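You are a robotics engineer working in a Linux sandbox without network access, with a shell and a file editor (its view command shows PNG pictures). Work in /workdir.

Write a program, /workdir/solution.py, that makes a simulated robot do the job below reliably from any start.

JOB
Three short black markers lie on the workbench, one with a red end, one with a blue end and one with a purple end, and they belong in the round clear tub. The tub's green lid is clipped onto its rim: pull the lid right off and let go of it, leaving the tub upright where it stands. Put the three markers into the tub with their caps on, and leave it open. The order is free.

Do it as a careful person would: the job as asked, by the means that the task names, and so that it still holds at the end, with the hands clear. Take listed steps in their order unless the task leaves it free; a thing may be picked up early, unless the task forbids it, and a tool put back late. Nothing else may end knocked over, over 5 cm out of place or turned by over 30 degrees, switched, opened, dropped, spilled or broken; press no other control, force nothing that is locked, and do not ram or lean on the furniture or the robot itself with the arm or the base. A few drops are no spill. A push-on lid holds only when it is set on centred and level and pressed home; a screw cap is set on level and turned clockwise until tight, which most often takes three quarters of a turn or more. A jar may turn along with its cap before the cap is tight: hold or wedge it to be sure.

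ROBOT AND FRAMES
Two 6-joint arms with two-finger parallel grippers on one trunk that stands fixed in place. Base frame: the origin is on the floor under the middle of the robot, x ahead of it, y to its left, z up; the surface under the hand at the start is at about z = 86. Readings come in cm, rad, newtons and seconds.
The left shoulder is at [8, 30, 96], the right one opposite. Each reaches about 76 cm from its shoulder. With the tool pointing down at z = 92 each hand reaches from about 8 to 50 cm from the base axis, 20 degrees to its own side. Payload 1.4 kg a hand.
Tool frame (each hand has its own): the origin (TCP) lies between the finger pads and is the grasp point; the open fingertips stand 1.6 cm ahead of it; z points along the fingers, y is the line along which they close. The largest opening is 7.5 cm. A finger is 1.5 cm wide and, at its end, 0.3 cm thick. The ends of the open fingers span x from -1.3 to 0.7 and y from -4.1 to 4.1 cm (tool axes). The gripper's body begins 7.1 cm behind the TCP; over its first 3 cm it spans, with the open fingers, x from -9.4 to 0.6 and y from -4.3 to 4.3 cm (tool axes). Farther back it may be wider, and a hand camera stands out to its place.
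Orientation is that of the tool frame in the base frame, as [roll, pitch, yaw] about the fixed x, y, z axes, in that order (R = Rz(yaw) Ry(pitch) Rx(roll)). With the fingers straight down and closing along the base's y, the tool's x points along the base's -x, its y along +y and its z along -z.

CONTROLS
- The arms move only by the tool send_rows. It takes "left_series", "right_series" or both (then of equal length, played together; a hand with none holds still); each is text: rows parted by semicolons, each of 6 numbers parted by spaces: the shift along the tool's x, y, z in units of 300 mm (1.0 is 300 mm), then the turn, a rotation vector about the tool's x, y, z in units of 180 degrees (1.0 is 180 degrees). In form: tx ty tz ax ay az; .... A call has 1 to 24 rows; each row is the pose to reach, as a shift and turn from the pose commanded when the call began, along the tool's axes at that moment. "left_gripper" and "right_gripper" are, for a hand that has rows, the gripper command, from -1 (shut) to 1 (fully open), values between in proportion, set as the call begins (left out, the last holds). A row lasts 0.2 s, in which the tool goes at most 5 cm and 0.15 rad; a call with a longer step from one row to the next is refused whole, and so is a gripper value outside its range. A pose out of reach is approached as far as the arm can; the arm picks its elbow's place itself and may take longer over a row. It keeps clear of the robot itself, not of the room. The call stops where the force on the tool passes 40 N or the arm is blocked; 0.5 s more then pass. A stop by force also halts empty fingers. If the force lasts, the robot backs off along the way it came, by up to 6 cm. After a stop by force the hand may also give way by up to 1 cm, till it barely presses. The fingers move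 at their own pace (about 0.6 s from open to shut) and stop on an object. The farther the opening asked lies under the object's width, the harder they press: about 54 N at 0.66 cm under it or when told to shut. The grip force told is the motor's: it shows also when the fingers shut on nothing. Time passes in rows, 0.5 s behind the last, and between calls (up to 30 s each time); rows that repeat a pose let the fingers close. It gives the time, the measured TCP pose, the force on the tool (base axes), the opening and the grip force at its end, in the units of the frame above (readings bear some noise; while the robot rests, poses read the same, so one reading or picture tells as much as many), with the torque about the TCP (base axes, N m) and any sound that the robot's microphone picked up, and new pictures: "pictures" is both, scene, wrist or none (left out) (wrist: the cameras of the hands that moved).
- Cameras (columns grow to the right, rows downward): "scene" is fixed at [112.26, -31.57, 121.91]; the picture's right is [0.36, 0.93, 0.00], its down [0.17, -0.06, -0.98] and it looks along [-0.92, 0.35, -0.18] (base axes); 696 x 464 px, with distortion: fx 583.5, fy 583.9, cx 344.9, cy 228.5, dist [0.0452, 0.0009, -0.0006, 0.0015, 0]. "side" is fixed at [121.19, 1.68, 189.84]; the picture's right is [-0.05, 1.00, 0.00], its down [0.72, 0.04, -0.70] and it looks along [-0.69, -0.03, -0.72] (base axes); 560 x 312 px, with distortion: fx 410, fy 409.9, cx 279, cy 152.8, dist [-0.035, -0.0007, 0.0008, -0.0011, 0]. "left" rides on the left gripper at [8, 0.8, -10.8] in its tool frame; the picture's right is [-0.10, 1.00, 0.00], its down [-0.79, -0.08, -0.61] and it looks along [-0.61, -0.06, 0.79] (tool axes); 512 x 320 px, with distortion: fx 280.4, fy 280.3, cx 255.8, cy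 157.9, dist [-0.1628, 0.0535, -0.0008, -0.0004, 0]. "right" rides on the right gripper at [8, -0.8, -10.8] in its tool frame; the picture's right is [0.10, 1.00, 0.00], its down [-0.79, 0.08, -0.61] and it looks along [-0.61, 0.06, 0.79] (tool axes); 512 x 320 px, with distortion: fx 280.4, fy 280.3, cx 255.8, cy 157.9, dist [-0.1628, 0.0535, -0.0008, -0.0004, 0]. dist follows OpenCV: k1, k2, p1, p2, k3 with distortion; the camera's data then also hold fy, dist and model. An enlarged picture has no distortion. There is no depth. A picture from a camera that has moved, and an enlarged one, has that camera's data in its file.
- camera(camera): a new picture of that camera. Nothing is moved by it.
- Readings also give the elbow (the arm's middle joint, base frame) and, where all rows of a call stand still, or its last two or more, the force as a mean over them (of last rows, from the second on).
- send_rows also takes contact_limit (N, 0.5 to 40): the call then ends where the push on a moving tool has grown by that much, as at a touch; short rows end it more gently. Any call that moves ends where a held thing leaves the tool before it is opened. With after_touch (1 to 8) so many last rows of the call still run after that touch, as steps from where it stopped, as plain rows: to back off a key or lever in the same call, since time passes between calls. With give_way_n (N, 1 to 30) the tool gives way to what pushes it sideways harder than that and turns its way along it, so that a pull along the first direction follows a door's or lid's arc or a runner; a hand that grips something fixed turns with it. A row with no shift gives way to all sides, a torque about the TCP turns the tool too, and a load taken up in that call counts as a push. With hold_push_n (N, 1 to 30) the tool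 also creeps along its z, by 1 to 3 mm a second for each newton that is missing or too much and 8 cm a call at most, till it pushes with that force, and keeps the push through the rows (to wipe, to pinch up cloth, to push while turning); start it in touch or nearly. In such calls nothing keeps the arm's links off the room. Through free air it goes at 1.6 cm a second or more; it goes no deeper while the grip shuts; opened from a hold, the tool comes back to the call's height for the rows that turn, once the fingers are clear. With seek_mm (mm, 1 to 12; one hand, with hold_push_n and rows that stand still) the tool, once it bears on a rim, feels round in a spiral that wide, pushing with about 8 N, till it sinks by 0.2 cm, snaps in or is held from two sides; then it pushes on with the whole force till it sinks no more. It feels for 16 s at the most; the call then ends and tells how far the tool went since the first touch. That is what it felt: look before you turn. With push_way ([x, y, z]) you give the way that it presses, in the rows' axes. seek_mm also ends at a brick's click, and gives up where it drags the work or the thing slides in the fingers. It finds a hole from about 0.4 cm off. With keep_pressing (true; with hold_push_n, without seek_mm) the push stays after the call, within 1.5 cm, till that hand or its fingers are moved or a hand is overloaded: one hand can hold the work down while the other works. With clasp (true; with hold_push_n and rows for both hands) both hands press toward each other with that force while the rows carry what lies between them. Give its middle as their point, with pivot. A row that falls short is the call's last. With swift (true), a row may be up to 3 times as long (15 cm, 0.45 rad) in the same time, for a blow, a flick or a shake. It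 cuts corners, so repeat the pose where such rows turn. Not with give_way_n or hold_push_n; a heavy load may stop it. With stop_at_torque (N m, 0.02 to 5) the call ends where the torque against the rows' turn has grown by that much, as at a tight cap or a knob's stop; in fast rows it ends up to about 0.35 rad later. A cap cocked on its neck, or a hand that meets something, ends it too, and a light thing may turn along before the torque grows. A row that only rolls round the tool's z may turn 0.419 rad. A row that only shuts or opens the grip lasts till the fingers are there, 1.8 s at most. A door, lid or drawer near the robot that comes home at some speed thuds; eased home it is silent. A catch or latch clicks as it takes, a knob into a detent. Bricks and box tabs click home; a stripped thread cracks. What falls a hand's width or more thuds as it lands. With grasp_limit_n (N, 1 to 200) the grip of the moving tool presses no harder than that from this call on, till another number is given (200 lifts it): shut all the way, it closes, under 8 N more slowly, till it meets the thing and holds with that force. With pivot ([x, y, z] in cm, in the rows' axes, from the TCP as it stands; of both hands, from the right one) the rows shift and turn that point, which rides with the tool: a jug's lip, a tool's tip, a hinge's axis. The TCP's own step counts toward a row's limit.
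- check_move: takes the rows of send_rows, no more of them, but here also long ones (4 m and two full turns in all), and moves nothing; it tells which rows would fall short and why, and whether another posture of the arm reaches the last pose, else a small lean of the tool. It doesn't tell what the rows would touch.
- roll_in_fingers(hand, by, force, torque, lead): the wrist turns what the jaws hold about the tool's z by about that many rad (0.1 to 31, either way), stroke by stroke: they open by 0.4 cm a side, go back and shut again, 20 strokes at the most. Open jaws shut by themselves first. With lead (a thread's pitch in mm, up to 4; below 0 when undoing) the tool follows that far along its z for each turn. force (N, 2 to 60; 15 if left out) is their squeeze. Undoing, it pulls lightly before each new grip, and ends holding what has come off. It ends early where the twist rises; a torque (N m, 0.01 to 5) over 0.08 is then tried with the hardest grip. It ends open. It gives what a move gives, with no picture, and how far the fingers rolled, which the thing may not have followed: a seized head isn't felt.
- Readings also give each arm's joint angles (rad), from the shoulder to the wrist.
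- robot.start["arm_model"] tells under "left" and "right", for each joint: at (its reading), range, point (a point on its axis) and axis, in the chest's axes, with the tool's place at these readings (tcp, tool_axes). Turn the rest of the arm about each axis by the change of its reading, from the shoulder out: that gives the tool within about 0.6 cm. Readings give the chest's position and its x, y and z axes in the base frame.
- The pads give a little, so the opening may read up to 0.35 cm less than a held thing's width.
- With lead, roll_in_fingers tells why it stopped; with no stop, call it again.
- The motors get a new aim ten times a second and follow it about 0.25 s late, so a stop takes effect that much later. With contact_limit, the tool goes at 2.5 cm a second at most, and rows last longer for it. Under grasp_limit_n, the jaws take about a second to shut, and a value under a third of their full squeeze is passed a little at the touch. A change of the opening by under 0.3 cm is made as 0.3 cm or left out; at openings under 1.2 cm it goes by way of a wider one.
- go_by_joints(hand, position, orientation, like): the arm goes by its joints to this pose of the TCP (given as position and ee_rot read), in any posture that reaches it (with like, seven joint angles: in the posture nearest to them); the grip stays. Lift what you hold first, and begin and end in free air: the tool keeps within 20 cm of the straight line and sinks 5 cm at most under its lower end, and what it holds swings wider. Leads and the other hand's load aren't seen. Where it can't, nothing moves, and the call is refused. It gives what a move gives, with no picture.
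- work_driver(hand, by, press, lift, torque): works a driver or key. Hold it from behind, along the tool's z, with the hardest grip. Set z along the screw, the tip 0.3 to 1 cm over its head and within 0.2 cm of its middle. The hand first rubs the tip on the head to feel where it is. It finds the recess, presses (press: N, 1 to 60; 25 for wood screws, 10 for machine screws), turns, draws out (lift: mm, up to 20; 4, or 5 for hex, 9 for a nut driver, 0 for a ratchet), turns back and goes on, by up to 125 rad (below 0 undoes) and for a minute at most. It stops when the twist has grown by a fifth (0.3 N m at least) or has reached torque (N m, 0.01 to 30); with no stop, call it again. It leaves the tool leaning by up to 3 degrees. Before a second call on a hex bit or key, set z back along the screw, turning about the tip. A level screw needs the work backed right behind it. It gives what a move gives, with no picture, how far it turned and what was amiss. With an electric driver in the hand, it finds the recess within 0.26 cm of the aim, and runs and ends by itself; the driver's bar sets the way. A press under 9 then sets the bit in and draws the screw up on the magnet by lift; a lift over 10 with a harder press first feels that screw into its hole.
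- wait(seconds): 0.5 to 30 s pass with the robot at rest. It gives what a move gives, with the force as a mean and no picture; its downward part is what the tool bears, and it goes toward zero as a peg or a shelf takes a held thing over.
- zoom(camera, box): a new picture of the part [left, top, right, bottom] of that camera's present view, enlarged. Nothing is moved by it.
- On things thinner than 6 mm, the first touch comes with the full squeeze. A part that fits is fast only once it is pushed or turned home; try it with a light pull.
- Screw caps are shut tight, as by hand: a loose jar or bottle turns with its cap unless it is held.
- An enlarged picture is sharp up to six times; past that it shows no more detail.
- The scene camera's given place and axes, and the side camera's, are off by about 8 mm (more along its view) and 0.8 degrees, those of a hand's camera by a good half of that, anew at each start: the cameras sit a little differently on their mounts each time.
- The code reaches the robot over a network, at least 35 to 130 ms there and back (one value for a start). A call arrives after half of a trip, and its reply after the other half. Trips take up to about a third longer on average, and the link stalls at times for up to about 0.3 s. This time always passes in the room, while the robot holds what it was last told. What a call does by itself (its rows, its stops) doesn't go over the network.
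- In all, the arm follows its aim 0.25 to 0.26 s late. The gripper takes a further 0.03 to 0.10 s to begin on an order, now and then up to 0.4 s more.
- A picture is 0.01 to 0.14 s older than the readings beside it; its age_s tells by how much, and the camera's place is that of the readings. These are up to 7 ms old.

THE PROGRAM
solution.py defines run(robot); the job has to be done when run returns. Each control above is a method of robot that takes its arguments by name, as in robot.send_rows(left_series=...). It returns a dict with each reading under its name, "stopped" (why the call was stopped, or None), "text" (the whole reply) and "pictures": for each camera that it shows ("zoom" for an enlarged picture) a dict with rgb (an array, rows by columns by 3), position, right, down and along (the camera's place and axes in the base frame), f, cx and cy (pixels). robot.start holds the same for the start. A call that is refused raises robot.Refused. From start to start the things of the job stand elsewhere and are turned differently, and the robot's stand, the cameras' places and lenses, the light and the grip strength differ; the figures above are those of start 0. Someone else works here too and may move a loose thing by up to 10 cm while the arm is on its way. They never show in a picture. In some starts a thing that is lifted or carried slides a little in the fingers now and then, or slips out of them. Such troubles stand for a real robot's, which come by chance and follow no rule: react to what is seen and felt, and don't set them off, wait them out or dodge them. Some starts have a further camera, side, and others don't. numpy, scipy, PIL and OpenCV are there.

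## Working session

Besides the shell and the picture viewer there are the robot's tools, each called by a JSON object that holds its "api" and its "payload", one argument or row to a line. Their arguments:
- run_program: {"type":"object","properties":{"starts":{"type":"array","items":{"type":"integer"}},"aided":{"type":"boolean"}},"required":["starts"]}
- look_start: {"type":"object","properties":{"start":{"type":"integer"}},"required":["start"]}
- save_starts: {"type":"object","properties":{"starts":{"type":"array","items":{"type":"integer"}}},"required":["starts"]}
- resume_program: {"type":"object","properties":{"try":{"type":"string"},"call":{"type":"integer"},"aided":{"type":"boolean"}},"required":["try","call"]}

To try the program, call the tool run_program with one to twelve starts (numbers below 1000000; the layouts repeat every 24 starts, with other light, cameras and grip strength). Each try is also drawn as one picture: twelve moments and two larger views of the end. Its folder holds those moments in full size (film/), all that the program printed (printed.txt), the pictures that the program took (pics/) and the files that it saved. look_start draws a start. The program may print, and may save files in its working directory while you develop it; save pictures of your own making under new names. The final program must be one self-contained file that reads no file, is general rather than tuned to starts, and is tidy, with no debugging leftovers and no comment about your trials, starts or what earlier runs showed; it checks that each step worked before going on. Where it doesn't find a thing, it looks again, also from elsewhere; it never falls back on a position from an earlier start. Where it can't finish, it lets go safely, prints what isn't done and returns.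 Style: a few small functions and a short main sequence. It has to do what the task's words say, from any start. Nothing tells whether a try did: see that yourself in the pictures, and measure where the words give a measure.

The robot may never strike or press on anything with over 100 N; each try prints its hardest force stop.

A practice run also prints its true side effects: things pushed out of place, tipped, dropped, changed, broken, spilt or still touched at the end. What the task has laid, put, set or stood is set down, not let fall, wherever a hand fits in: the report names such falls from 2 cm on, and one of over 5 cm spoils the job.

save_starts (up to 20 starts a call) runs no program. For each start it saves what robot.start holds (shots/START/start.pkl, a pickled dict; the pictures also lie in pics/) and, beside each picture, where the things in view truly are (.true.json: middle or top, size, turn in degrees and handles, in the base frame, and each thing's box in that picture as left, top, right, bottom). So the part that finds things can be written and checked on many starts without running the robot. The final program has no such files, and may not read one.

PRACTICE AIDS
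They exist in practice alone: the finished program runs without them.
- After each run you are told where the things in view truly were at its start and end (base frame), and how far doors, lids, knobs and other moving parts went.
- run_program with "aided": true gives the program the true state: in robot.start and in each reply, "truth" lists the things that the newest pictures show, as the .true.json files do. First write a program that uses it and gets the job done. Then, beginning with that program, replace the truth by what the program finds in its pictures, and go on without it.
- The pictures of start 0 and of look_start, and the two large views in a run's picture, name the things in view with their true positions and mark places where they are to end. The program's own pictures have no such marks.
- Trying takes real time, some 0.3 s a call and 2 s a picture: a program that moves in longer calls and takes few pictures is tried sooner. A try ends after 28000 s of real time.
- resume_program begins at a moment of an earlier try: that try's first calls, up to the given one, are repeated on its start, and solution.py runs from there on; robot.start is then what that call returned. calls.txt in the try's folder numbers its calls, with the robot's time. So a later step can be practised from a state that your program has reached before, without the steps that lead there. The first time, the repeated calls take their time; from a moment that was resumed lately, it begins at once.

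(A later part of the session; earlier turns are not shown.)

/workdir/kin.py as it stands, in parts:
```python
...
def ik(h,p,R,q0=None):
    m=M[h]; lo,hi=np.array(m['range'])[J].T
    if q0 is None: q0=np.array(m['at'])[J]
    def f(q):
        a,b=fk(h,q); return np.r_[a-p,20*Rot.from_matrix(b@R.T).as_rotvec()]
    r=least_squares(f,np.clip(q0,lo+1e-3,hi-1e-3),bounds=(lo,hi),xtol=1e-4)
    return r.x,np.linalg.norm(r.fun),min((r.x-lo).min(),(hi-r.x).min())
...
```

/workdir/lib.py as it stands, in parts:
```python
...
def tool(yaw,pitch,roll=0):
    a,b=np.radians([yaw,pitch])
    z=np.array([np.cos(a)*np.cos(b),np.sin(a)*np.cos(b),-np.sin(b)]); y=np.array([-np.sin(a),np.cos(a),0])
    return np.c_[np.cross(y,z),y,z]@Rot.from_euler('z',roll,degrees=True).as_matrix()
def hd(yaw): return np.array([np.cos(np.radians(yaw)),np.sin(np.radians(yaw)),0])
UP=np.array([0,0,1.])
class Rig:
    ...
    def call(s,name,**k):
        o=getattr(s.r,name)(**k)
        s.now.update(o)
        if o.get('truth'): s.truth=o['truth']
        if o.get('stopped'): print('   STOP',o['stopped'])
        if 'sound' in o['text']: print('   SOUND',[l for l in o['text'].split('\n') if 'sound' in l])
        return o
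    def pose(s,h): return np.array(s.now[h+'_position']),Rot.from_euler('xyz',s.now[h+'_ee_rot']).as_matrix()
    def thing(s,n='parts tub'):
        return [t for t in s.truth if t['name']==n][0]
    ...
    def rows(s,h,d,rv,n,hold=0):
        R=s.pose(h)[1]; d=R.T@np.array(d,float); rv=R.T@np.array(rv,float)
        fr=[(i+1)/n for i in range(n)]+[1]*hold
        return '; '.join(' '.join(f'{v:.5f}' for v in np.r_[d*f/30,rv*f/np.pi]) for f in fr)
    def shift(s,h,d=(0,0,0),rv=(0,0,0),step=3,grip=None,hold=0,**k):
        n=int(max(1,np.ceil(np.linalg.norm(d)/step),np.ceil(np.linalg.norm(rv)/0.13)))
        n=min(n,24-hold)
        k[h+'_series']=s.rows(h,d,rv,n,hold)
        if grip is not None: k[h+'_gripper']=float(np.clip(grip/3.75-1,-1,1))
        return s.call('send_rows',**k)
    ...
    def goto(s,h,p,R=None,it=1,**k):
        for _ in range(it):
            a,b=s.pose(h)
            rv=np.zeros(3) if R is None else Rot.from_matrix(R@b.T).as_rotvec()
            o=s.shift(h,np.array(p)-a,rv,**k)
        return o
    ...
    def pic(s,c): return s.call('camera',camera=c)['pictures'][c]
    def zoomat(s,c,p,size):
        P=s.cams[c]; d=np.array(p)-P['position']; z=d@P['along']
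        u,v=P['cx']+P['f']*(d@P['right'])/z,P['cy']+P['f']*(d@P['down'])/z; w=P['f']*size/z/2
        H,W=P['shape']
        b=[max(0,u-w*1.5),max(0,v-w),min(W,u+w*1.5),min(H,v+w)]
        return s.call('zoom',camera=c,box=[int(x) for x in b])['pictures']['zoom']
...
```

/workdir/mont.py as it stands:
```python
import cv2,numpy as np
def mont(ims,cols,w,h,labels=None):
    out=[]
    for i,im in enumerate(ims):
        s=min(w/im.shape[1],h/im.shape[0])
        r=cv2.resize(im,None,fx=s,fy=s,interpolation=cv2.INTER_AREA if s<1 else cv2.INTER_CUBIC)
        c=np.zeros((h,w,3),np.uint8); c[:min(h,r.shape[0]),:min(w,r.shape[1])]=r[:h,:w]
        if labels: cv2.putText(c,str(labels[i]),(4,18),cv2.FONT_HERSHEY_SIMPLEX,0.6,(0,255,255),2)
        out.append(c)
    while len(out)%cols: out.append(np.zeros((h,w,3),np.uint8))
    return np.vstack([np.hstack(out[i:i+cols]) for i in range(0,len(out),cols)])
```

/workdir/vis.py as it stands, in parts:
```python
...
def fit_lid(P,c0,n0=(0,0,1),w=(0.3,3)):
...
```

View /workdir/v/a.png

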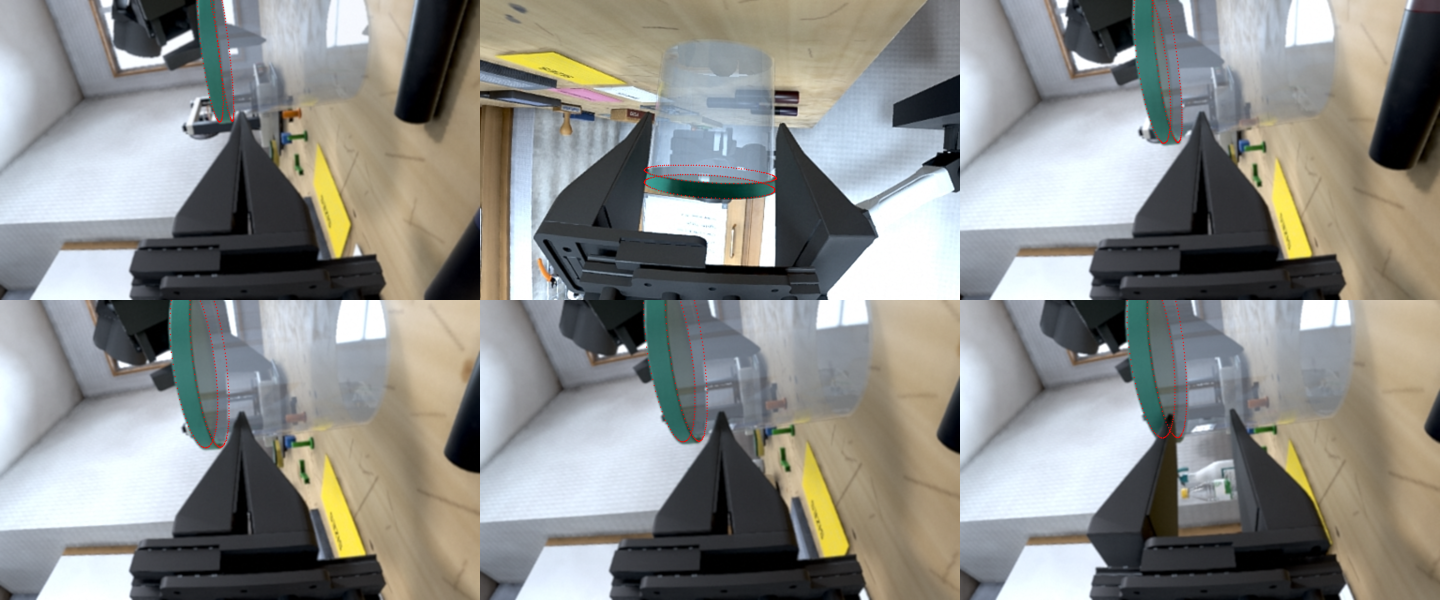

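```bash
cd /workdir; cat > mk.sh <<'E'
#!/bin/bash
cat /workdir/lib.py /workdir/vis.py /workdir/exp.py $1 > /workdir/solution.py
E
cat > exp.py <<'E'
def angles(R,h):
    z=R[:,2]; 
    return np.array([np.degrees(np.arctan2(z[1],z[0])),-np.degrees(np.arcsin(z[2])),np.degrees(np.arcsin(R[2,0] if h=='left' else R[2,1]))])
def log(g,tag):
    o=f'{tag:6s}'
    for h in('left','right'):
        p,R=g.pose(h); o+=f"|{h[0]} {p.round(1)} a{angles(R,h).round(0)} f{np.array(g.now[h+'_wrist_force']).round(0)} o{g.now[h+'_opening']} g{g.now[h+'_gripper_force']:.0f}"
    for t in g.truth or []:
        if t['name'] in('parts tub','parts tub lid'): o+=f"|{t['name'][-3:]} {t['centre']} t{t['tilt']}"
    print(o.replace('. ',' ').replace('  ',' ').replace('  ',' '))
def see(g,h,c0):
    c,n,q=fit_lid(g.pic(h),np.array(c0)); p,R=g.pose(h)
    print(f'   see {h} c{c} tilt{np.degrees(n[:2])} q{q:.2f} in tool {R.T@(c-p)} n {R.T@n}'); return c,n
def duo(g,mv,n=4,hold=1,**k):
    for h,(d,rv) in mv.items(): k[h+'_series']=g.rows(h,d,rv,n,hold)
    return g.call('send_rows',**k)
def keep(g,h,p,R,push,gain=1.0):
    a,b=g.pose(h); u=R[:,2]*[1,1,0]; u/=np.linalg.norm(u); e=p-a; e-=u*(e@u)
    return e*gain+u*push,Rot.from_matrix(R@b.T).as_rotvec()*gain
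E
cat > e4.py <<'E'
def run(robot):
    g=Rig(robot); c=np.array([50.1,-11.9,96.65])
    RL,RR=tool(-97,-8,-90),tool(75,25,0)
    cl,_=see(g,'left',c); cr,_=see(g,'right',c)
    for gap in(2.0,0.5):
        pl=cl-UP*1.75-hd(-97)*(5.35+gap)-RL[:,2]*1.6-RL[:,0]*-0.3
        pr=cr-UP*3.2-hd(75)*(4.5+gap)-RR[:,2]*1.6-RR[:,0]*-0.3
        g.goto('left',pl,RL,it=2,hold=1); g.goto('right',pr,RR,it=2,hold=1); log(g,'pre')
        cl,_=see(g,'left',cl); cr,_=see(g,'right',cr)
    pl=cl-UP*1.75-hd(-97)*5.35-RL[:,2]*1.6-RL[:,0]*-0.3
    pr=cr-UP*3.2-hd(75)*4.5-RR[:,2]*1.6-RR[:,0]*-0.3
    for i in range(7):
        duo(g,{'left':keep(g,'left',pl,RL,0.9,.7),'right':keep(g,'right',pr,RR,0.9,.7)}); log(g,'push')
    see(g,'left',cl); g.zoomat('scene',c-UP*2,13)
    for o in(1.3,1.8,2.4,3.2):
        g.shift('left',grip=o,hold=3); log(g,'open')
        if o>1.5: see(g,'left',cl)
    g.zoomat('scene',c-UP*2,13)
E
./mk.sh e4.py
```

```text
(no output)
```

{"api": "resume_program", "payload": {
  "try": "004_start0",
  "call": 7,
  "aided": true
}}

```text
start 0: the program ran to its end; ended at 47 s after 31 calls; force stops 0; side effects: tub is still touched; tub/cap is still touched; picture: runs/007_start0/film.png
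truly, at the start (base frame, cm): parts tub middle [50.1, -11.9, 91.5], turned 95.0 degrees; mini marker middle [47.3, 0.0, 86.9], turned -90.0 degrees; mini marker middle [53.3, 6.0, 86.9], turned -90.0 degrees; mini marker middle [47.3, 13.0, 86.9], turned -90.0 degrees; marker cap middle [44.3, 13.0, 86.9], turned -90.0 degrees; parts tub lid middle [50.1, -11.9, 96.7], turned 95.0 degrees; thick printed peg middle [65.5, -29.5, 87.5], turned -90.0 degrees; marker cap middle [50.3, 6.0, 86.9], turned -90.0 degrees; printed peg middle [67.0, -24.5, 87.5], turned -90.0 degrees; printed hook middle [68.1, -36.6, 86.4], turned -140.0 degrees; marker cap middle [44.3, 0.0, 86.9], turned -90.0 degrees; model kit runner middle [71.0, 21.0, 86.3], turned -84.0 degrees; model gear middle [72.5, 24.2, 86.3], turned -84.0 degrees; model wheel middle [69.7, 18.3, 86.3], turned -84.0 degrees; bent steel tab middle [72.2, 37.0, 88.7], turned to 40.0 degrees (shut -20.0, open 70.0); index card middle [68.0, -11.5, 86.1], turned -94.0 degrees
truly, at the end (base frame, cm): parts tub middle [52.7, -11.6, 91.5], turned 99.0 degrees; mini marker middle [47.3, 0.0, 86.9], turned -90.0 degrees; mini marker middle [53.3, 6.0, 86.9], turned -90.0 degrees; mini marker middle [48.3, 11.3, 86.8], turned -93.0 degrees; parts tub lid middle [52.7, -11.6, 96.7], turned 99.0 degrees; marker cap middle [44.3, 0.0, 86.9], turned -90.0 degrees; marker cap middle [50.3, 6.0, 86.9], turned -90.0 degrees; printed peg middle [67.0, -24.5, 87.5], turned -90.0 degrees; index card middle [68.0, -11.5, 86.1], turned -94.0 degrees; thick printed peg middle [65.5, -29.5, 87.5], turned -90.0 degrees; marker cap middle [45.3, 11.4, 86.8], turned -93.0 degrees; index card middle [68.5, 3.5, 86.1], turned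 -87.0 degrees; printed hook middle [68.1, -36.6, 86.4], turned -140.0 degrees; printed hook middle [75.1, -27.9, 86.4], turned -65.0 degrees; printed base plate middle [78.5, -13.5, 86.6], turned -86.0 degrees; index card middle [79.0, 3.0, 86.1], turned -97.0 degrees
truly, parts that move: bent steel tab turns from -20 (shut) to 70 (open) degrees: 40 at the start, 40 to 40 on the way, 40 at the end
c[ 51.66 -10.42  96.51] tilt[4.5  8.96] q0.40 in tool [-4.93 -0.36  5.84] n [-0.97 -0.03 -0.26]
push |l [49.8 -3.8 97.7] a[-96 -8 -3.] f[-7 2 5.] o0.0 g42|r [ 49.7 -16.8 93.9] a[75 25 1.] f[-4 -1 1.] o7.5 g0|tub [51.2, -11.6, 91.5] t0|lid [51.2, -11.6, 96.7] t0
push |l [50 -4.1 97.7] a[-96 -8 -3.] f[-7 5 8.] o0.0 g42|r [ 50.3 -16.8 93.3] a[74 26 0.] f[-5 -3 0.] o7.5 g0|tub [52.0, -11.8, 91.5] t0|lid [52.0, -11.8, 96.7] t0
push |l [50.3 -4.4 97.8] a[-96 -9 -3.] f[-0 6 9.] o0.0 g41|r [ 50.5 -16.7 93.3] a[73 27 0.] f[-4 -5 1.] o7.5 g0|tub [52.3, -11.8, 91.6] t1|lid [52.3, -12.0, 96.8] t1
push |l [50.4 -4.5 97.7] a[-96 -9 -3.] f[-6 8 14.] o0.0 g41|r [ 50.6 -16.6 93.3] a[73 27 0.] f[-1 -9 3.] o7.5 g0|tub [52.4, -11.9, 91.6] t2|lid [52.4, -12.0, 96.8] t2
push |l [50.4 -4.7 97.7] a[-96 -9 -3.] f[ 2 8 15.] o0.0 g42|r [ 50.6 -16.6 93.3] a[73 27 0.] f[ -4 -11 2.] o7.5 g0|tub [52.5, -11.9, 91.6] t2|lid [52.5, -12.0, 96.8] t2
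   STOP stopped in row 5 (left hand): the arm was blocked (forearm on something outside); the commanded pose is now the measured one
push |l [50.6 -4.5 98.6] a[-95 -10 -4.] f[-2 1 2.] o0.0 g41|r [ 50.6 -16.7 93 ] a[72 28 0.] f[ 1 -1 0.] o7.5 g0|tub [52.6, -11.7, 91.5] t0|lid [52.6, -11.7, 96.7] t0
push |l [50.4 -4.6 98.3] a[-96 -9 -3.] f[-5 3 6.] o0.0 g42|r [ 50.7 -16.3 93.4] a[73 26 -1.] f[-1 -1 -0.] o7.5 g0|tub [52.5, -11.4, 91.5] t0|lid [52.5, -11.4, 96.7] t0
   see left c[ 50.91 -11.03  97.66] tilt[-0.15  2.31] q0.72 in tool [-1.    1.69  6.15] n [-0.05 -0.99  0.12]
open |l [50.4 -4.6 99 ] a[-95 -10 -5.] f[3 3 6.] o1.24 g0|r [ 50.8 -16.4 93.4] a[73 26 -1.] f[-1 -2 -0.] o7.5 g0|tub [52.6, -11.4, 91.5] t0|lid [52.6, -11.4, 96.7] t0
open |l [50.4 -4.6 99.2] a[-95 -10 -5.] f[1 3 7.] o1.77 g0|r [ 50.8 -16.5 93.4] a[73 26 -1.] f[-1 -3 0.] o7.5 g0|tub [52.6, -11.5, 91.5] t0|lid [52.6, -11.5, 96.7] t0
   see left c[ 47.33 -11.77  97.16] tilt[-2.34 -2.31] q0.79 in tool [2.66 3.12 6.89] n [-0.05 -0.97  0.22]
open |l [50.4 -4.6 99.4] a[-95 -11 -5.] f[-0 4 8.] o2.29 g0|r [ 50.8 -16.5 93.4] a[73 26 -1.] f[-1 -2 -1.] o7.5 g0|tub [52.6, -11.6, 91.5] t0|lid [52.6, -11.6, 96.7] t0
   see left c[ 50.85 -10.22  97.42] tilt[0.71 1.14] q0.76 in tool [-0.7   3.09  5.06] n [-0.1  -0.98  0.17]
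open |l [50.4 -4.6 99.8] a[-95 -11 -6.] f[-1 5 8.] o3.13 g0|r [ 50.8 -16.6 93.4] a[73 26 -1.] f[-1 -2 -1.] o7.5 g0|tub [52.7, -11.6, 91.5] t0|lid [52.7, -11.6, 96.7] t0
   see left c[ 50.86 -10.52  97.42] tilt[0.89 1.02] q0.78 in tool [-0.7   3.59  5.25] n [-0.11 -0.98  0.18]
```

```bash
cd /workdir; cat > show.py <<'E'
import sys,glob,cv2,os
from mont import mont
run=sorted(glob.glob('/workdir/runs/*'))[-1] if sys.argv[1]=='-' else glob.glob(f'/workdir/runs/{sys.argv[1]}*')[0]
pat=sys.argv[2]; cols=int(sys.argv[3]); last=int(sys.argv[4]) if len(sys.argv)>4 else 99
fs=sorted(f for p in pat.split(',') for f in glob.glob(f'{run}/pics/{p}.png') if not os.path.basename(f).startswith('000'))[-last:]
w=min(600,1500//cols)
print(run)
if fs: cv2.imwrite('/workdir/v/a.png',mont([cv2.imread(f) for f in fs],cols,w,int(w*0.64),[os.path.basename(f)[:-4] for f in fs]))
E
python3 show.py - '*' 3 6; head -8 $(ls -d runs/* | tail -1)/printed.txt
```

```text
/workdir/runs/007_start0
   see left c[ 48.63 -11.68  97.74] tilt[1.11 0.92] q0.90 in tool [ 1.45 -1.69 10.89] n [-0.01 -1.   -0.01]
   see right c[ 50.51 -10.85  97.22] tilt[-1.05 -0.51] q0.98 in tool [-8.64 -0.    6.35] n [-0.81  0.01 -0.59]
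pre |l [49.7 -2.9 97.2] a[-96 -7 -3.] f[-5 1 5.] o0.0 g42|r [ 48.6 -18.7 94.4] a[75 25 -0.] f[-2 1 0.] o7.5 g0|tub [50.1, -11.9, 91.5] t0|lid [50.1, -11.9, 96.7] t0
   see left c[ 47.88 -11.74  97.67] tilt[-0.69  2.42] q0.74 in tool [0.92 0.62 8.94] n [-0.04 -1.    0.09]
   see right c[ 50.98 -11.1   97.18] tilt[1.68 1.71] q0.52 in tool [-5.83 -0.35  6.05] n [-0.92 -0.02 -0.39]
   STOP stopped in row 2 (left hand): the arm was blocked (forearm on something outside); the commanded pose is now the measured one
pre |l [49.4 -3.3 97.9] a[-96 -8 -3.] f[-0 0 1.] o0.0 g41|r [ 49.4 -17.4 94.5] a[75 25 0.] f[-5 -0 0.] o7.5 g0|tub [50.5, -11.6, 91.5] t0|lid [50.5, -11.6, 96.7] t0
   see left c[ 49.19 -10.29  97.5 ] tilt[1.35 1.02] q0.70 in tool [-0.41  1.45  6.81] n [-0.08 -0.99  0.12]
```

View /workdir/v/a.png

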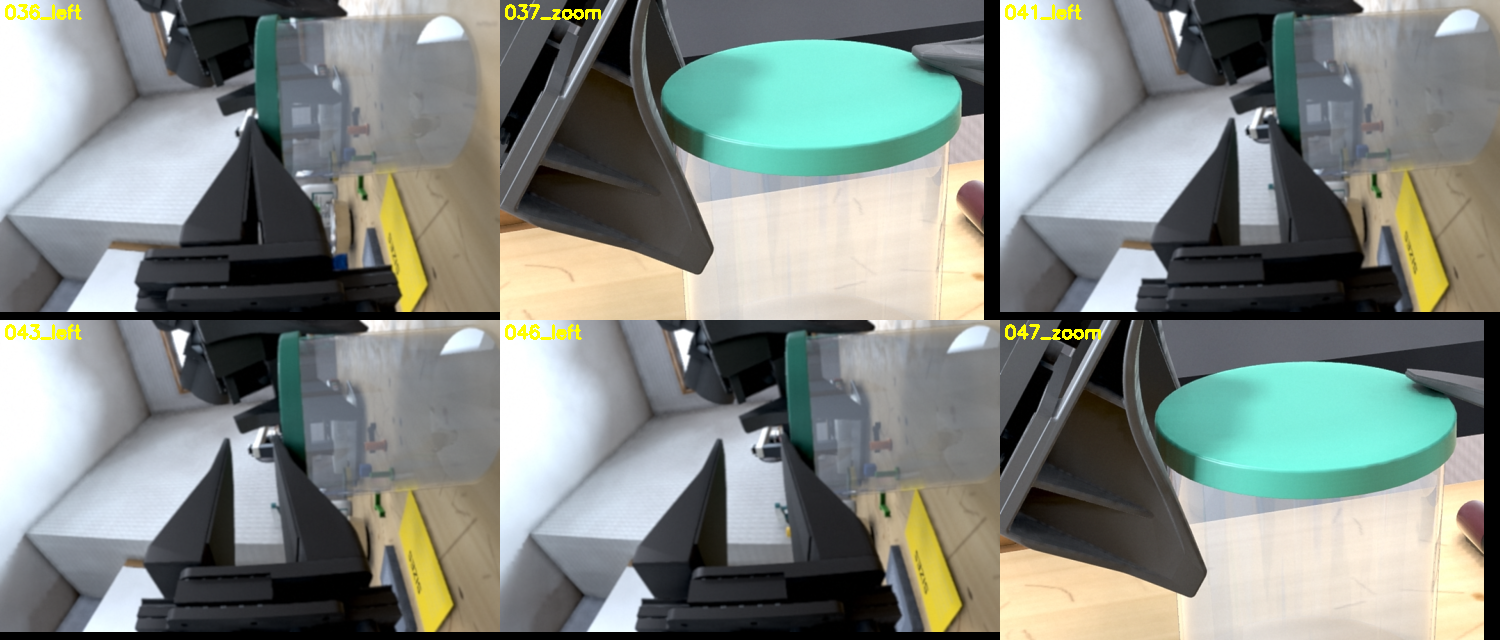

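```bash
cd /workdir; cat > e5.py <<'E'
def run(robot):
    g=Rig(robot); c=np.array([51.5,-12.5,96.9])
    for i in range(7):
        g.shift('left',-UP*1.0,step=0.5,hold=1); log(g,'down')
    see(g,'left',c+[-1.5,0,1])
    print('chord grip')
    g.shift('left',UP*7,hold=1); log(g,'back')
    duo(g,{'left':(-hd(-97)*6,(0,0,0)),'right':(-hd(75)*2.5,(0,0,0))},8); log(g,'free')
    g.shift('right',hd(75)*1.0,hold=1); log(g,'touch')
    g.pic('right')
    for o in(7.1,6.7,6.3):
        g.shift('right',grip=o,hold=3); log(g,'shut')
    g.pic('right'); g.zoomat('scene',c-UP*2,13)
E
./mk.sh e5.py
```

```text
(no output)
```

{"api": "resume_program", "payload": {
  "try": "006_start0",
  "call": 29,
  "aided": true
}}

```text
start 0: the program ran to its end; ended at 54 s after 17 calls; force stops 0; side effects: tub is still touched; picture: runs/008_start0/film.png
truly, at the start (base frame, cm): parts tub middle [50.1, -11.9, 91.5], turned 95.0 degrees; mini marker middle [47.3, 0.0, 86.9], turned -90.0 degrees; mini marker middle [53.3, 6.0, 86.9], turned -90.0 degrees; mini marker middle [47.3, 13.0, 86.9], turned -90.0 degrees; marker cap middle [44.3, 13.0, 86.9], turned -90.0 degrees; parts tub lid middle [50.1, -11.9, 96.7], turned 95.0 degrees; thick printed peg middle [65.5, -29.5, 87.5], turned -90.0 degrees; marker cap middle [50.3, 6.0, 86.9], turned -90.0 degrees; printed peg middle [67.0, -24.5, 87.5], turned -90.0 degrees; printed hook middle [68.1, -36.6, 86.4], turned -140.0 degrees; marker cap middle [44.3, 0.0, 86.9], turned -90.0 degrees; model kit runner middle [71.0, 21.0, 86.3], turned -84.0 degrees; model gear middle [72.5, 24.2, 86.3], turned -84.0 degrees; model wheel middle [69.7, 18.3, 86.3], turned -84.0 degrees; bent steel tab middle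 [72.2, 37.0, 88.7], turned to 40.0 degrees (shut -20.0, open 70.0); index card middle [68.0, -11.5, 86.1], turned -94.0 degrees
truly, at the end (base frame, cm): parts tub middle [51.2, -9.6, 91.5], turned 96.0 degrees; mini marker middle [47.3, 0.0, 86.9], turned -90.0 degrees; mini marker middle [53.3, 6.0, 86.9], turned -90.0 degrees; mini marker middle [47.6, 12.6, 86.8], turned -90.0 degrees; parts tub lid middle [51.2, -9.6, 96.7], turned 96.0 degrees; marker cap middle [44.3, 0.0, 86.9], turned -90.0 degrees; marker cap middle [50.3, 6.0, 86.9], turned -90.0 degrees; index card middle [68.5, 3.5, 86.1], turned -87.0 degrees; index card middle [68.0, -11.5, 86.1], turned -94.0 degrees; marker cap middle [44.6, 12.7, 86.8], turned -90.0 degrees; printed peg middle [67.0, -24.5, 87.5], turned -90.0 degrees; thick printed peg middle [65.5, -29.5, 87.5], turned -90.0 degrees; index card middle [79.0, 3.0, 86.1], turned -97.0 degrees; model wheel middle [69.7, 18.3, 86.3], turned -84.0 degrees; printed base plate middle [78.5, -13.5, 86.6], turned -86.0 degrees; printed hook middle [68.1, -36.6, 86.4], turned -140.0 degrees
truly, parts that move: bent steel tab turns from -20 (shut) to 70 (open) degrees: 40 at the start, 40 to 40 on the way, 40 at the end
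down |l [52.5 -5.7 95.5] a[-92 -1 -2.] f[-0 10 5.] o0.0 g42|r [ 49.2 -16.6 92.9] a[67 30 2.] f[ -8 -11 2.] o7.5 g0|tub [51.6, -12.2, 91.6] t2|lid [51.6, -12.4, 96.8] t2
down |l [52.6 -5.6 95.2] a[-92 -1 -3.] f[-2 12 6.] o0.0 g42|r [ 49.3 -16.6 92.9] a[67 30 2.] f[ -7 -10 1.] o7.5 g1|tub [51.7, -12.2, 91.5] t0|lid [51.7, -12.2, 96.7] t0
down |l [52.6 -5.6 95.1] a[-92 -2 -4.] f[-2 12 7.] o0.0 g42|r [ 49.3 -16.6 92.9] a[67 30 2.] f[ -7 -10 2.] o7.5 g0|tub [51.7, -12.2, 91.5] t0|lid [51.7, -12.2, 96.7] t0
down |l [52.6 -5.6 94.6] a[-92 -3 -5.] f[-3 11 8.] o0.0 g41|r [ 49.3 -16.6 92.9] a[67 30 2.] f[ -7 -10 3.] o7.5 g0|tub [51.7, -12.2, 91.5] t0|lid [51.7, -12.2, 96.7] t0
down |l [52.6 -5.7 93.6] a[-92 -3 -5.] f[-1 10 8.] o0.0 g42|r [ 49.3 -16.5 92.9] a[67 30 2.] f[ -7 -10 1.] o7.5 g0|tub [51.7, -12.2, 91.5] t0|lid [51.7, -12.2, 96.7] t0
down |l [52.6 -5.7 93.3] a[-92 -3 -5.] f[-2 12 10.] o0.0 g42|r [ 49.3 -16.5 92.9] a[67 30 2.] f[ -8 -11 1.] o7.5 g0|tub [51.7, -12.1, 91.5] t0|lid [51.7, -12.1, 96.7] t0
down |l [52.8 -5.7 93.2] a[-93 -3 -6.] f[-2 10 11.] o0.0 g42|r [ 49.4 -16.5 92.9] a[67 30 2.] f[ -6 -11 2.] o7.5 g0|tub [51.8, -12.2, 91.5] t0|lid [51.8, -12.2, 96.7] t0
   see left c[ 50.   -12.31  97.27] tilt[-0.14  0.09] q0.90 in tool [ 2.07 -4.    6.89] n [-0.11 -0.99  0.05]
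chord grip
back |l [52.9 -5.7 93.6] a[-92 -0 1.] f[13 6 -4.] o0.0 g42|r [ 49.4 -16.5 92.9] a[67 30 2.] f[ -7 -10 1.] o7.5 g0|tub [51.9, -12.2, 91.5] t0|lid [51.9, -12.2, 96.7] t0
free |l [51.6 -3.3 93.5] a[-95 0 2.] f[ 5 -2 -3.] o0.0 g42|r [ 48.7 -15.7 93.5] a[72 25 1.] f[-2 0 -1.] o7.5 g0|tub [50.6, -10.5, 91.5] t0|lid [50.6, -10.5, 96.7] t0
touch |l [51.8 -3 93.5] a[-95 0 2.] f[ 4 -2 -3.] o0.0 g42|r [ 48.8 -15.1 93.6] a[72 25 1.] f[-4 -2 0.] o7.5 g0|tub [50.8, -10.1, 91.5] t0|lid [50.8, -10.1, 96.7] t0
shut |l [51.8 -2.9 93.5] a[-95 0 2.] f[ 5 -1 -3.] o0.0 g42|r [ 48.9 -15.1 93.6] a[72 25 1.] f[-5 -0 -0.] o7.11 g0|tub [50.9, -10.0, 91.5] t0|lid [50.9, -10.0, 96.7] t0
shut |l [51.9 -2.7 93.5] a[-95 0 2.] f[ 5 -2 -3.] o0.0 g42|r [ 48.9 -15 93.6] a[72 25 1.] f[-5 0 -1.] o6.73 g0|tub [51.0, -9.7, 91.5] t0|lid [51.0, -9.7, 96.7] t0
shut |l [51.9 -2.6 93.5] a[-95 0 2.] f[ 5 -0 -2.] o0.0 g41|r [ 49 -15 93.7] a[72 25 1.] f[-3 -2 0.] o6.34 g0|tub [51.2, -9.6, 91.5] t0|lid [51.2, -9.6, 96.7] t0
```

```bash
cd /workdir; python3 show.py - '*' 4 4; head -3 $(ls -d runs/* | tail -1)/printed.txt
```

```text
/workdir/runs/008_start0
down |l [52.5 -5.7 95.5] a[-92 -1 -2.] f[-0 10 5.] o0.0 g42|r [ 49.2 -16.6 92.9] a[67 30 2.] f[ -8 -11 2.] o7.5 g0|tub [51.6, -12.2, 91.6] t2|lid [51.6, -12.4, 96.8] t2
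down |l [52.6 -5.6 95.2] a[-92 -1 -3.] f[-2 12 6.] o0.0 g42|r [ 49.3 -16.6 92.9] a[67 30 2.] f[ -7 -10 1.] o7.5 g1|tub [51.7, -12.2, 91.5] t0|lid [51.7, -12.2, 96.7] t0
down |l [52.6 -5.6 95.1] a[-92 -2 -4.] f[-2 12 7.] o0.0 g42|r [ 49.3 -16.6 92.9] a[67 30 2.] f[ -7 -10 2.] o7.5 g0|tub [51.7, -12.2, 91.5] t0|lid [51.7, -12.2, 96.7] t0
```

View /workdir/v/a.png

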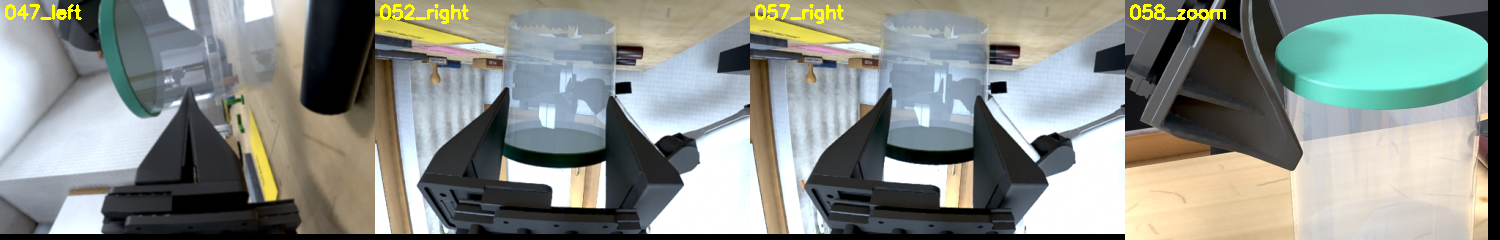

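```bash
cd /workdir; cat > exp.py <<'E'
def angles(R,h):
    z=R[:,2]; 
    return np.array([np.degrees(np.arctan2(z[1],z[0])),-np.degrees(np.arcsin(z[2])),np.degrees(np.arcsin(R[2,0] if h=='left' else R[2,1]))])
def log(g,tag,hands=('left','right')):
    o=f'{tag:5s}'
    for h in hands:
        p,R=g.pose(h); o+=f"|{h[0]} {p.round(1)} a{angles(R,h).round(0)} f{np.array(g.now[h+'_wrist_force']).round(0)} o{g.now[h+'_opening']} g{g.now[h+'_gripper_force']:.0f}"
    for t in g.truth or []:
        if t['name'] in('parts tub','parts tub lid'): o+=f"|{t['name'][-3:]} {t['centre']} t{t['tilt']}"
    print(o.replace('. ',' ').replace('.]',']').replace('  ',' ').replace('  ',' ').replace(',',''))
def see(g,h,c0):
    c,n,q=fit_lid(g.pic(h),np.array(c0)); p,R=g.pose(h)
    print(f'   see {h} c{c} tilt{np.degrees(n[:2])} q{q:.2f} in tool {R.T@(c-p)} n {R.T@n}'); return c,n
def turn(v): return Rot.from_rotvec(v).as_matrix()
def between(a,b): return Rot.from_matrix(b@a.T).as_rotvec()
class Rig2(Rig):
    def __init__(s,robot,cmd=None):
        Rig.__init__(s,robot); s.cmd={h:s.pose(h) for h in('left','right')}
        if cmd: s.cmd={h:(np.array(c[:3]),turn(c[3:])) for h,c in cmd.items()}
    def dump(s): print('CMD',{h:[round(float(v),3) for v in np.r_[p,Rot.from_matrix(R).as_rotvec()]] for h,(p,R) in s.cmd.items()})
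    def joints(s,h,p,R):
        o=Rig.joints(s,h,p,R); s.cmd[h]=(np.array(p),R); return o
    def move(s,step=3,hold=1,grip={},**k):
        tg={h:k.pop(h) for h in('left','right') if h in k}
        for h in grip: tg.setdefault(h,s.cmd[h]); k[h+'_gripper']=float(np.clip(grip[h]/3.75-1,-1,1))
        dl={h:(s.cmd[h][1].T@(p-s.cmd[h][0]),s.cmd[h][1].T@between(s.cmd[h][1],R)) for h,(p,R) in tg.items()}
        n=int(min(24-hold,max([1]+[np.ceil(max(np.linalg.norm(d)/step,np.linalg.norm(r)/0.12)) for d,r in dl.values()])))
        for h,(d,r) in dl.items(): k[h+'_series']='; '.join(' '.join(f'{v:.5f}' for v in np.r_[d/30,r/np.pi]*min(1,(i+1)/n)) for i in range(n+hold))
        o=s.call('send_rows',**k)
        s.cmd.update(tg)
        if o['stopped']: s.cmd={h:s.pose(h) for h in s.cmd}
        return o
    def by(s,h,d=(0,0,0),rv=(0,0,0)): return s.cmd[h][0]+np.array(d),turn(np.array(rv,float))@s.cmd[h][1]
    def reach(s,it=3,tol=0.15,**k):
        tg={h:k.pop(h) for h in('left','right') if h in k}
        for i in range(it):
            err={h:(p-s.pose(h)[0],between(s.pose(h)[1],R)) for h,(p,R) in tg.items()}
            if i and all(np.linalg.norm(d)<tol for d,r in err.values()): break
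            s.move(**{h:s.by(h,*e) for h,e in err.items()},**k)
TIP=np.array([-0.3,0,1.6])
E
cat > e6.py <<'E'
def run(robot):
    g=Rig2(robot); c=np.array(g.thing('parts tub lid')['centre']); u=hd(-70)
    g.move(left=g.by('left',(-3,0,14)),right=g.by('right',(-3,0,14)))
    RL,RR=tool(-70,3,-90),tool(20,80,0)
    g.joints('left',c-u*14+UP*6,RL); g.joints('right',c+u*4+UP*8-hd(20)*3,RR)
    g.reach(left=(c-u*11+UP*1,RL),grip={'left':3,'right':0}); log(g,'pre')
    cl,_=see(g,'left',c); cr,_=see(g,'right',c)
    g.reach(right=(cr+u*4.6+UP*2-RR@TIP,RR),left=(cl-u*7.2-RL@TIP,RL)); log(g,'pre')
    cl,_=see(g,'left',cl); cr,_=see(g,'right',cr)
    g.zoomat('scene',c-UP*2,14); g.dump()
E
./mk.sh e6.py
```

```text
(no output)
```

{"api": "run_program", "payload": {
  "starts": [0],
  "aided": true
}}

```text
start 0: the program crashed; ended at 3 s after 3 calls; force stops 0; side effects: none; picture: runs/009_start0/film.png
truly, at the start (base frame, cm): parts tub middle [50.1, -11.9, 91.5], turned 95.0 degrees; mini marker middle [47.3, 0.0, 86.9], turned -90.0 degrees; mini marker middle [53.3, 6.0, 86.9], turned -90.0 degrees; mini marker middle [47.3, 13.0, 86.9], turned -90.0 degrees; marker cap middle [44.3, 13.0, 86.9], turned -90.0 degrees; parts tub lid middle [50.1, -11.9, 96.7], turned 95.0 degrees; thick printed peg middle [65.5, -29.5, 87.5], turned -90.0 degrees; marker cap middle [50.3, 6.0, 86.9], turned -90.0 degrees; printed peg middle [67.0, -24.5, 87.5], turned -90.0 degrees; printed hook middle [68.1, -36.6, 86.4], turned -140.0 degrees; marker cap middle [44.3, 0.0, 86.9], turned -90.0 degrees; model kit runner middle [71.0, 21.0, 86.3], turned -84.0 degrees; model gear middle [72.5, 24.2, 86.3], turned -84.0 degrees; model wheel middle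 [69.7, 18.3, 86.3], turned -84.0 degrees; bent steel tab middle [72.2, 37.0, 88.7], turned to 40.0 degrees (shut -20.0, open 70.0); index card middle [68.0, -11.5, 86.1], turned -94.0 degrees
truly, at the end (base frame, cm): parts tub middle [50.1, -11.9, 91.5], turned 95.0 degrees; mini marker middle [47.3, 0.0, 86.9], turned -90.0 degrees; mini marker middle [53.3, 6.0, 86.9], turned -90.0 degrees; mini marker middle [47.3, 13.0, 86.9], turned -90.0 degrees; parts tub lid middle [50.1, -11.9, 96.7], turned 95.0 degrees; marker cap middle [44.3, 0.0, 86.9], turned -90.0 degrees; marker cap middle [50.3, 6.0, 86.9], turned -90.0 degrees; marker cap middle [44.3, 13.0, 86.9], turned -90.0 degrees; index card middle [68.5, 3.5, 86.1], turned -87.0 degrees; index card middle [68.0, -11.5, 86.1], turned -94.0 degrees; thick printed peg middle [65.5, -29.5, 87.5], turned -90.0 degrees; model wheel middle [69.7, 18.3, 86.3], turned -84.0 degrees; printed peg middle [67.0, -24.5, 87.5], turned -90.0 degrees; model kit runner middle [71.0, 21.0, 86.3], turned -84.0 degrees; printed hook middle [68.1, -36.6, 86.4], turned -140.0 degrees; index card middle [79.0, 3.0, 86.1], turned -97.0 degrees
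truly, parts that move: bent steel tab turns from -20 (shut) to 70 (open) degrees: 40 at the start, 40 to 40 on the way, 40 at the end
Traceback (most recent call last):
  File "solution.py", line 162, in run
    g.joints('left',c-u*14+UP*6,RL); g.joints('right',c+u*4+UP*8-hd(20)*3,RR)
                                     ~~~~~~~~^^^^^^^^^^^^^^^^^^^^^^^^^^^^^^^^
  File "solution.py", line 139, in joints
    o=Rig.joints(s,h,p,R); s.cmd[h]=(np.array(p),R); return o
  File "solution.py", line 51, in joints
    return s.call('go_by_joints',hand=h,position=[float(v) for v in p],orientation=[float(v) for v in Rot.from_matrix(R).as_euler('xyz')])
           ~~~~~~^^^^^^^^^^^^^^^^^^^^^^^^^^^^^^^^^^^^^^^^^^^^^^^^^^^^^^^^^^^^^^^^^^^^^^^^^^^^^^^^^^^^^^^^^^^^^^^^^^^^^^^^^^^^^^^^^^^^^^^^^
  File "solution.py", line 15, in call
    o=getattr(s.r,name)(**k)
Refused: it found no way there; nothing moved
```

```bash
cd /workdir; python3 show.py - '*' 3 5; tail -4 $(ls -d runs/* | tail -1)/calls.txt
```

```text
/workdir/runs/009_start0
1 1.6 s send_rows
2 3.2 s go_by_joints
```

View /workdir/v/a.png

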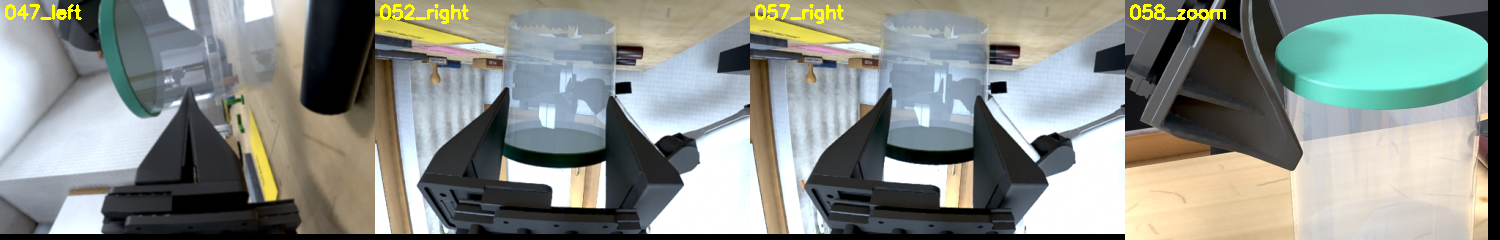

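```bash
cd /workdir; sed -i 's/tool(20,80,0)/tool(25,60,0)/' e6.py; ./mk.sh e6.py; python3 -c "
from kin import *
np.set_printoptions(precision=2,suppress=True)
for z in (92,96,100,104,108,112):
  print(z,[(x,[p for p in (90,80,70,60,50) if ik('right',np.array([x,-16,z]),tool(np.degrees(np.arctan2(14,x-6)),p))[1]<0.1][:1]) for x in (35,40,45,50,55,60,65)])
"
```

```text
92 [(35, [90]), (40, [90]), (45, [90]), (50, [80]), (55, [70]), (60, [60]), (65, [50])]
96 [(35, [90]), (40, [90]), (45, [80]), (50, [80]), (55, [70]), (60, [60]), (65, [50])]
100 [(35, [90]), (40, [80]), (45, [80]), (50, [70]), (55, [60]), (60, [50]), (65, [])]
104 [(35, [80]), (40, [80]), (45, [70]), (50, [70]), (55, [60]), (60, [50]), (65, [])]
108 [(35, [70]), (40, [70]), (45, [60]), (50, [60]), (55, [50]), (60, []), (65, [])]
112 [(35, [60]), (40, [60]), (45, [60]), (50, [50]), (55, []), (60, []), (65, [])]
```

{"api": "run_program", "payload": {
  "starts": [0],
  "aided": true
}}

```text
start 0: the program ran to its end; ended at 14 s after 14 calls; force stops 0; side effects: none; picture: runs/010_start0/film.png
truly, at the start (base frame, cm): parts tub middle [50.1, -11.9, 91.5], turned 95.0 degrees; mini marker middle [47.3, 0.0, 86.9], turned -90.0 degrees; mini marker middle [53.3, 6.0, 86.9], turned -90.0 degrees; mini marker middle [47.3, 13.0, 86.9], turned -90.0 degrees; marker cap middle [44.3, 13.0, 86.9], turned -90.0 degrees; parts tub lid middle [50.1, -11.9, 96.7], turned 95.0 degrees; thick printed peg middle [65.5, -29.5, 87.5], turned -90.0 degrees; marker cap middle [50.3, 6.0, 86.9], turned -90.0 degrees; printed peg middle [67.0, -24.5, 87.5], turned -90.0 degrees; printed hook middle [68.1, -36.6, 86.4], turned -140.0 degrees; marker cap middle [44.3, 0.0, 86.9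], turned -90.0 degrees; model kit runner middle [71.0, 21.0, 86.3], turned -84.0 degrees; model gear middle [72.5, 24.2, 86.3], turned -84.0 degrees; model wheel middle [69.7, 18.3, 86.3], turned -84.0 degrees; bent steel tab middle [72.2, 37.0, 88.7], turned to 40.0 degrees (shut -20.0, open 70.0); index card middle [68.0, -11.5, 86.1], turned -94.0 degrees
truly, at the end (base frame, cm): parts tub middle [50.1, -11.9, 91.5], turned 95.0 degrees; mini marker middle [47.3, 0.0, 86.9], turned -90.0 degrees; mini marker middle [53.3, 6.0, 86.9], turned -90.0 degrees; mini marker middle [47.3, 13.0, 86.9], turned -90.0 degrees; parts tub lid middle [50.1, -11.9, 96.7], turned 95.0 degrees; marker cap middle [44.3, 0.0, 86.9], turned -90.0 degrees; marker cap middle [50.3, 6.0, 86.9], turned -90.0 degrees; marker cap middle [44.3, 13.0, 86.9], turned -90.0 degrees; printed peg middle [67.0, -24.5, 87.5], turned -90.0 degrees; index card middle [68.0, -11.5, 86.1], turned -94.0 degrees; thick printed peg middle [65.5, -29.5, 87.5], turned -90.0 degrees; index card middle [68.5, 3.5, 86.1], turned -87.0 degrees; printed hook middle [68.1, -36.6, 86.4], turned -140.0 degrees; printed hook middle [75.1, -27.9, 86.4], turned -65.0 degrees; printed base plate middle [78.5, -13.5, 86.6], turned -86.0 degrees; index card middle [79.0, 3.0, 86.1], turned -97.0 degrees
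truly, parts that move: bent steel tab turns from -20 (shut) to 70 (open) degrees: 40 at the start, 40 to 40 on the way, 40 at the end
pre |l [46.4 -1.6 97.6] a[-70 3 -0] f[-3 2 1] o3.01 g0|r [ 48.5 -16.7 104.8] a[24 60 -0] f[-5 -0 -3] o0.0 g42|tub [50.1 -11.9 91.5] t0|lid [50.1 -11.9 96.7] t0
   see left c[ 50.03 -12.94  98.45] tilt[0.68 3.1 ] q0.95 in tool [ 0.51 -1.46 11.85] n [-0.03 -0.99 -0.1 ]
   see right c[ 51.12 -11.48  96.51] tilt[-0.01 -1.67] q0.92 in tool [0.2  3.7  9.45] n [-0.49 -0.03 -0.87]
pre |l [46.9 -4.8 98.4] a[-70 3 0] f[-1 1 -1] o3.01 g0|r [ 51.6 -16.2 99.5] a[25 61 0] f[-4 -1 -3] o0.0 g42|tub [50.1 -11.9 91.5] t0|lid [50.1 -11.9 96.7] t0
   see left c[ 50.68 -13.22  98.37] tilt[0.44 3.29] q0.96 in tool [-0.65 -0.48  9.21] n [-0.03 -0.99 -0.11]
   see right c[ 50.99 -11.69  96.52] tilt[ 0.12 -1.71] q0.80 in tool [0.28 4.39 3.23] n [-0.48 -0.03 -0.88]
CMD {'left': [46.895, -5.026, 98.222, -0.383, 2.092, -1.977], 'right': [51.796, -16.347, 99.58, -0.568, 2.566, 0.153]}
```

```bash
cd /workdir; python3 show.py - '*' 3 5; tail -4 $(ls -d runs/* | tail -1)/calls.txt
```

```text
/workdir/runs/010_start0
11 12.1 s send_rows
12 12.2 s camera
13 12.8 s camera
14 13.9 s zoom
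```

View /workdir/v/a.png

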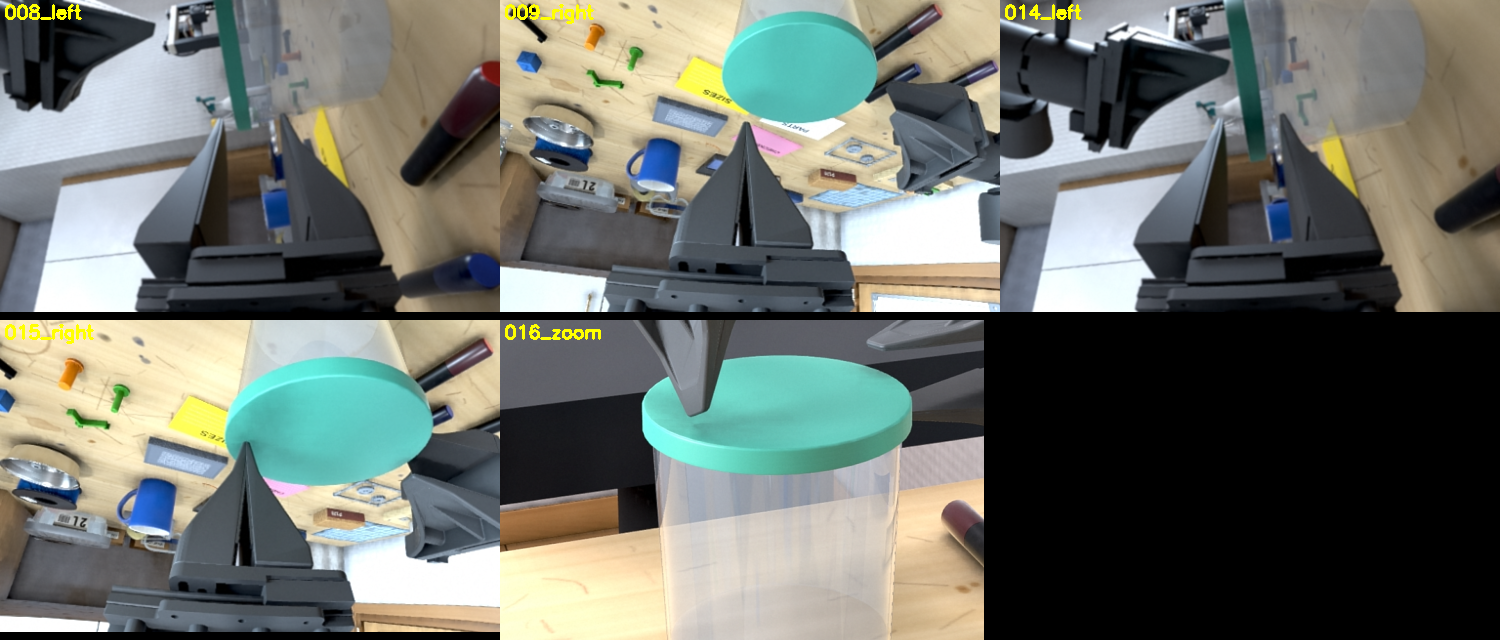

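```bash
cd /workdir; cat >> exp.py <<'E'
import pickle
DATA=[]
def rec(g,tag):
    DATA.append((tag,{k:v for k,v in g.now.items() if k not in('pictures','arm_model')},dict(g.cmd))); pickle.dump(DATA,open('data.pkl','wb')); log(g,tag)
E
cat > e7.py <<'E'
def run(robot):
    g=Rig2(robot,{'left': [46.895, -5.026, 98.222, -0.383, 2.092, -1.977], 'right': [51.796, -16.347, 99.58, -0.568, 2.566, 0.153]})
    c=np.array([50.1,-11.9,96.7]); u=hd(-70)
    p0,R0=g.pose('right')
    for i in range(7):
        p,R=g.pose('right'); e=(p0-p)*[1,1,0]
        g.move(right=g.by('right',e-UP*1.2,between(R,R0)),step=0.6); rec(g,'press')
    g.move(left=g.by('left',UP*0.5))
    for i in range(4):
        g.move(left=g.by('left',u*0.8),step=0.4); rec(g,'in')
    see(g,'left',[50.68,-13.22,98.37])
    g.move(grip={'left':0},hold=4); rec(g,'pinch')
    see(g,'left',[50.68,-13.22,98.37]); g.zoomat('scene',c-UP*2,14); g.dump()
E
./mk.sh e7.py
```

```text
(no output)
```

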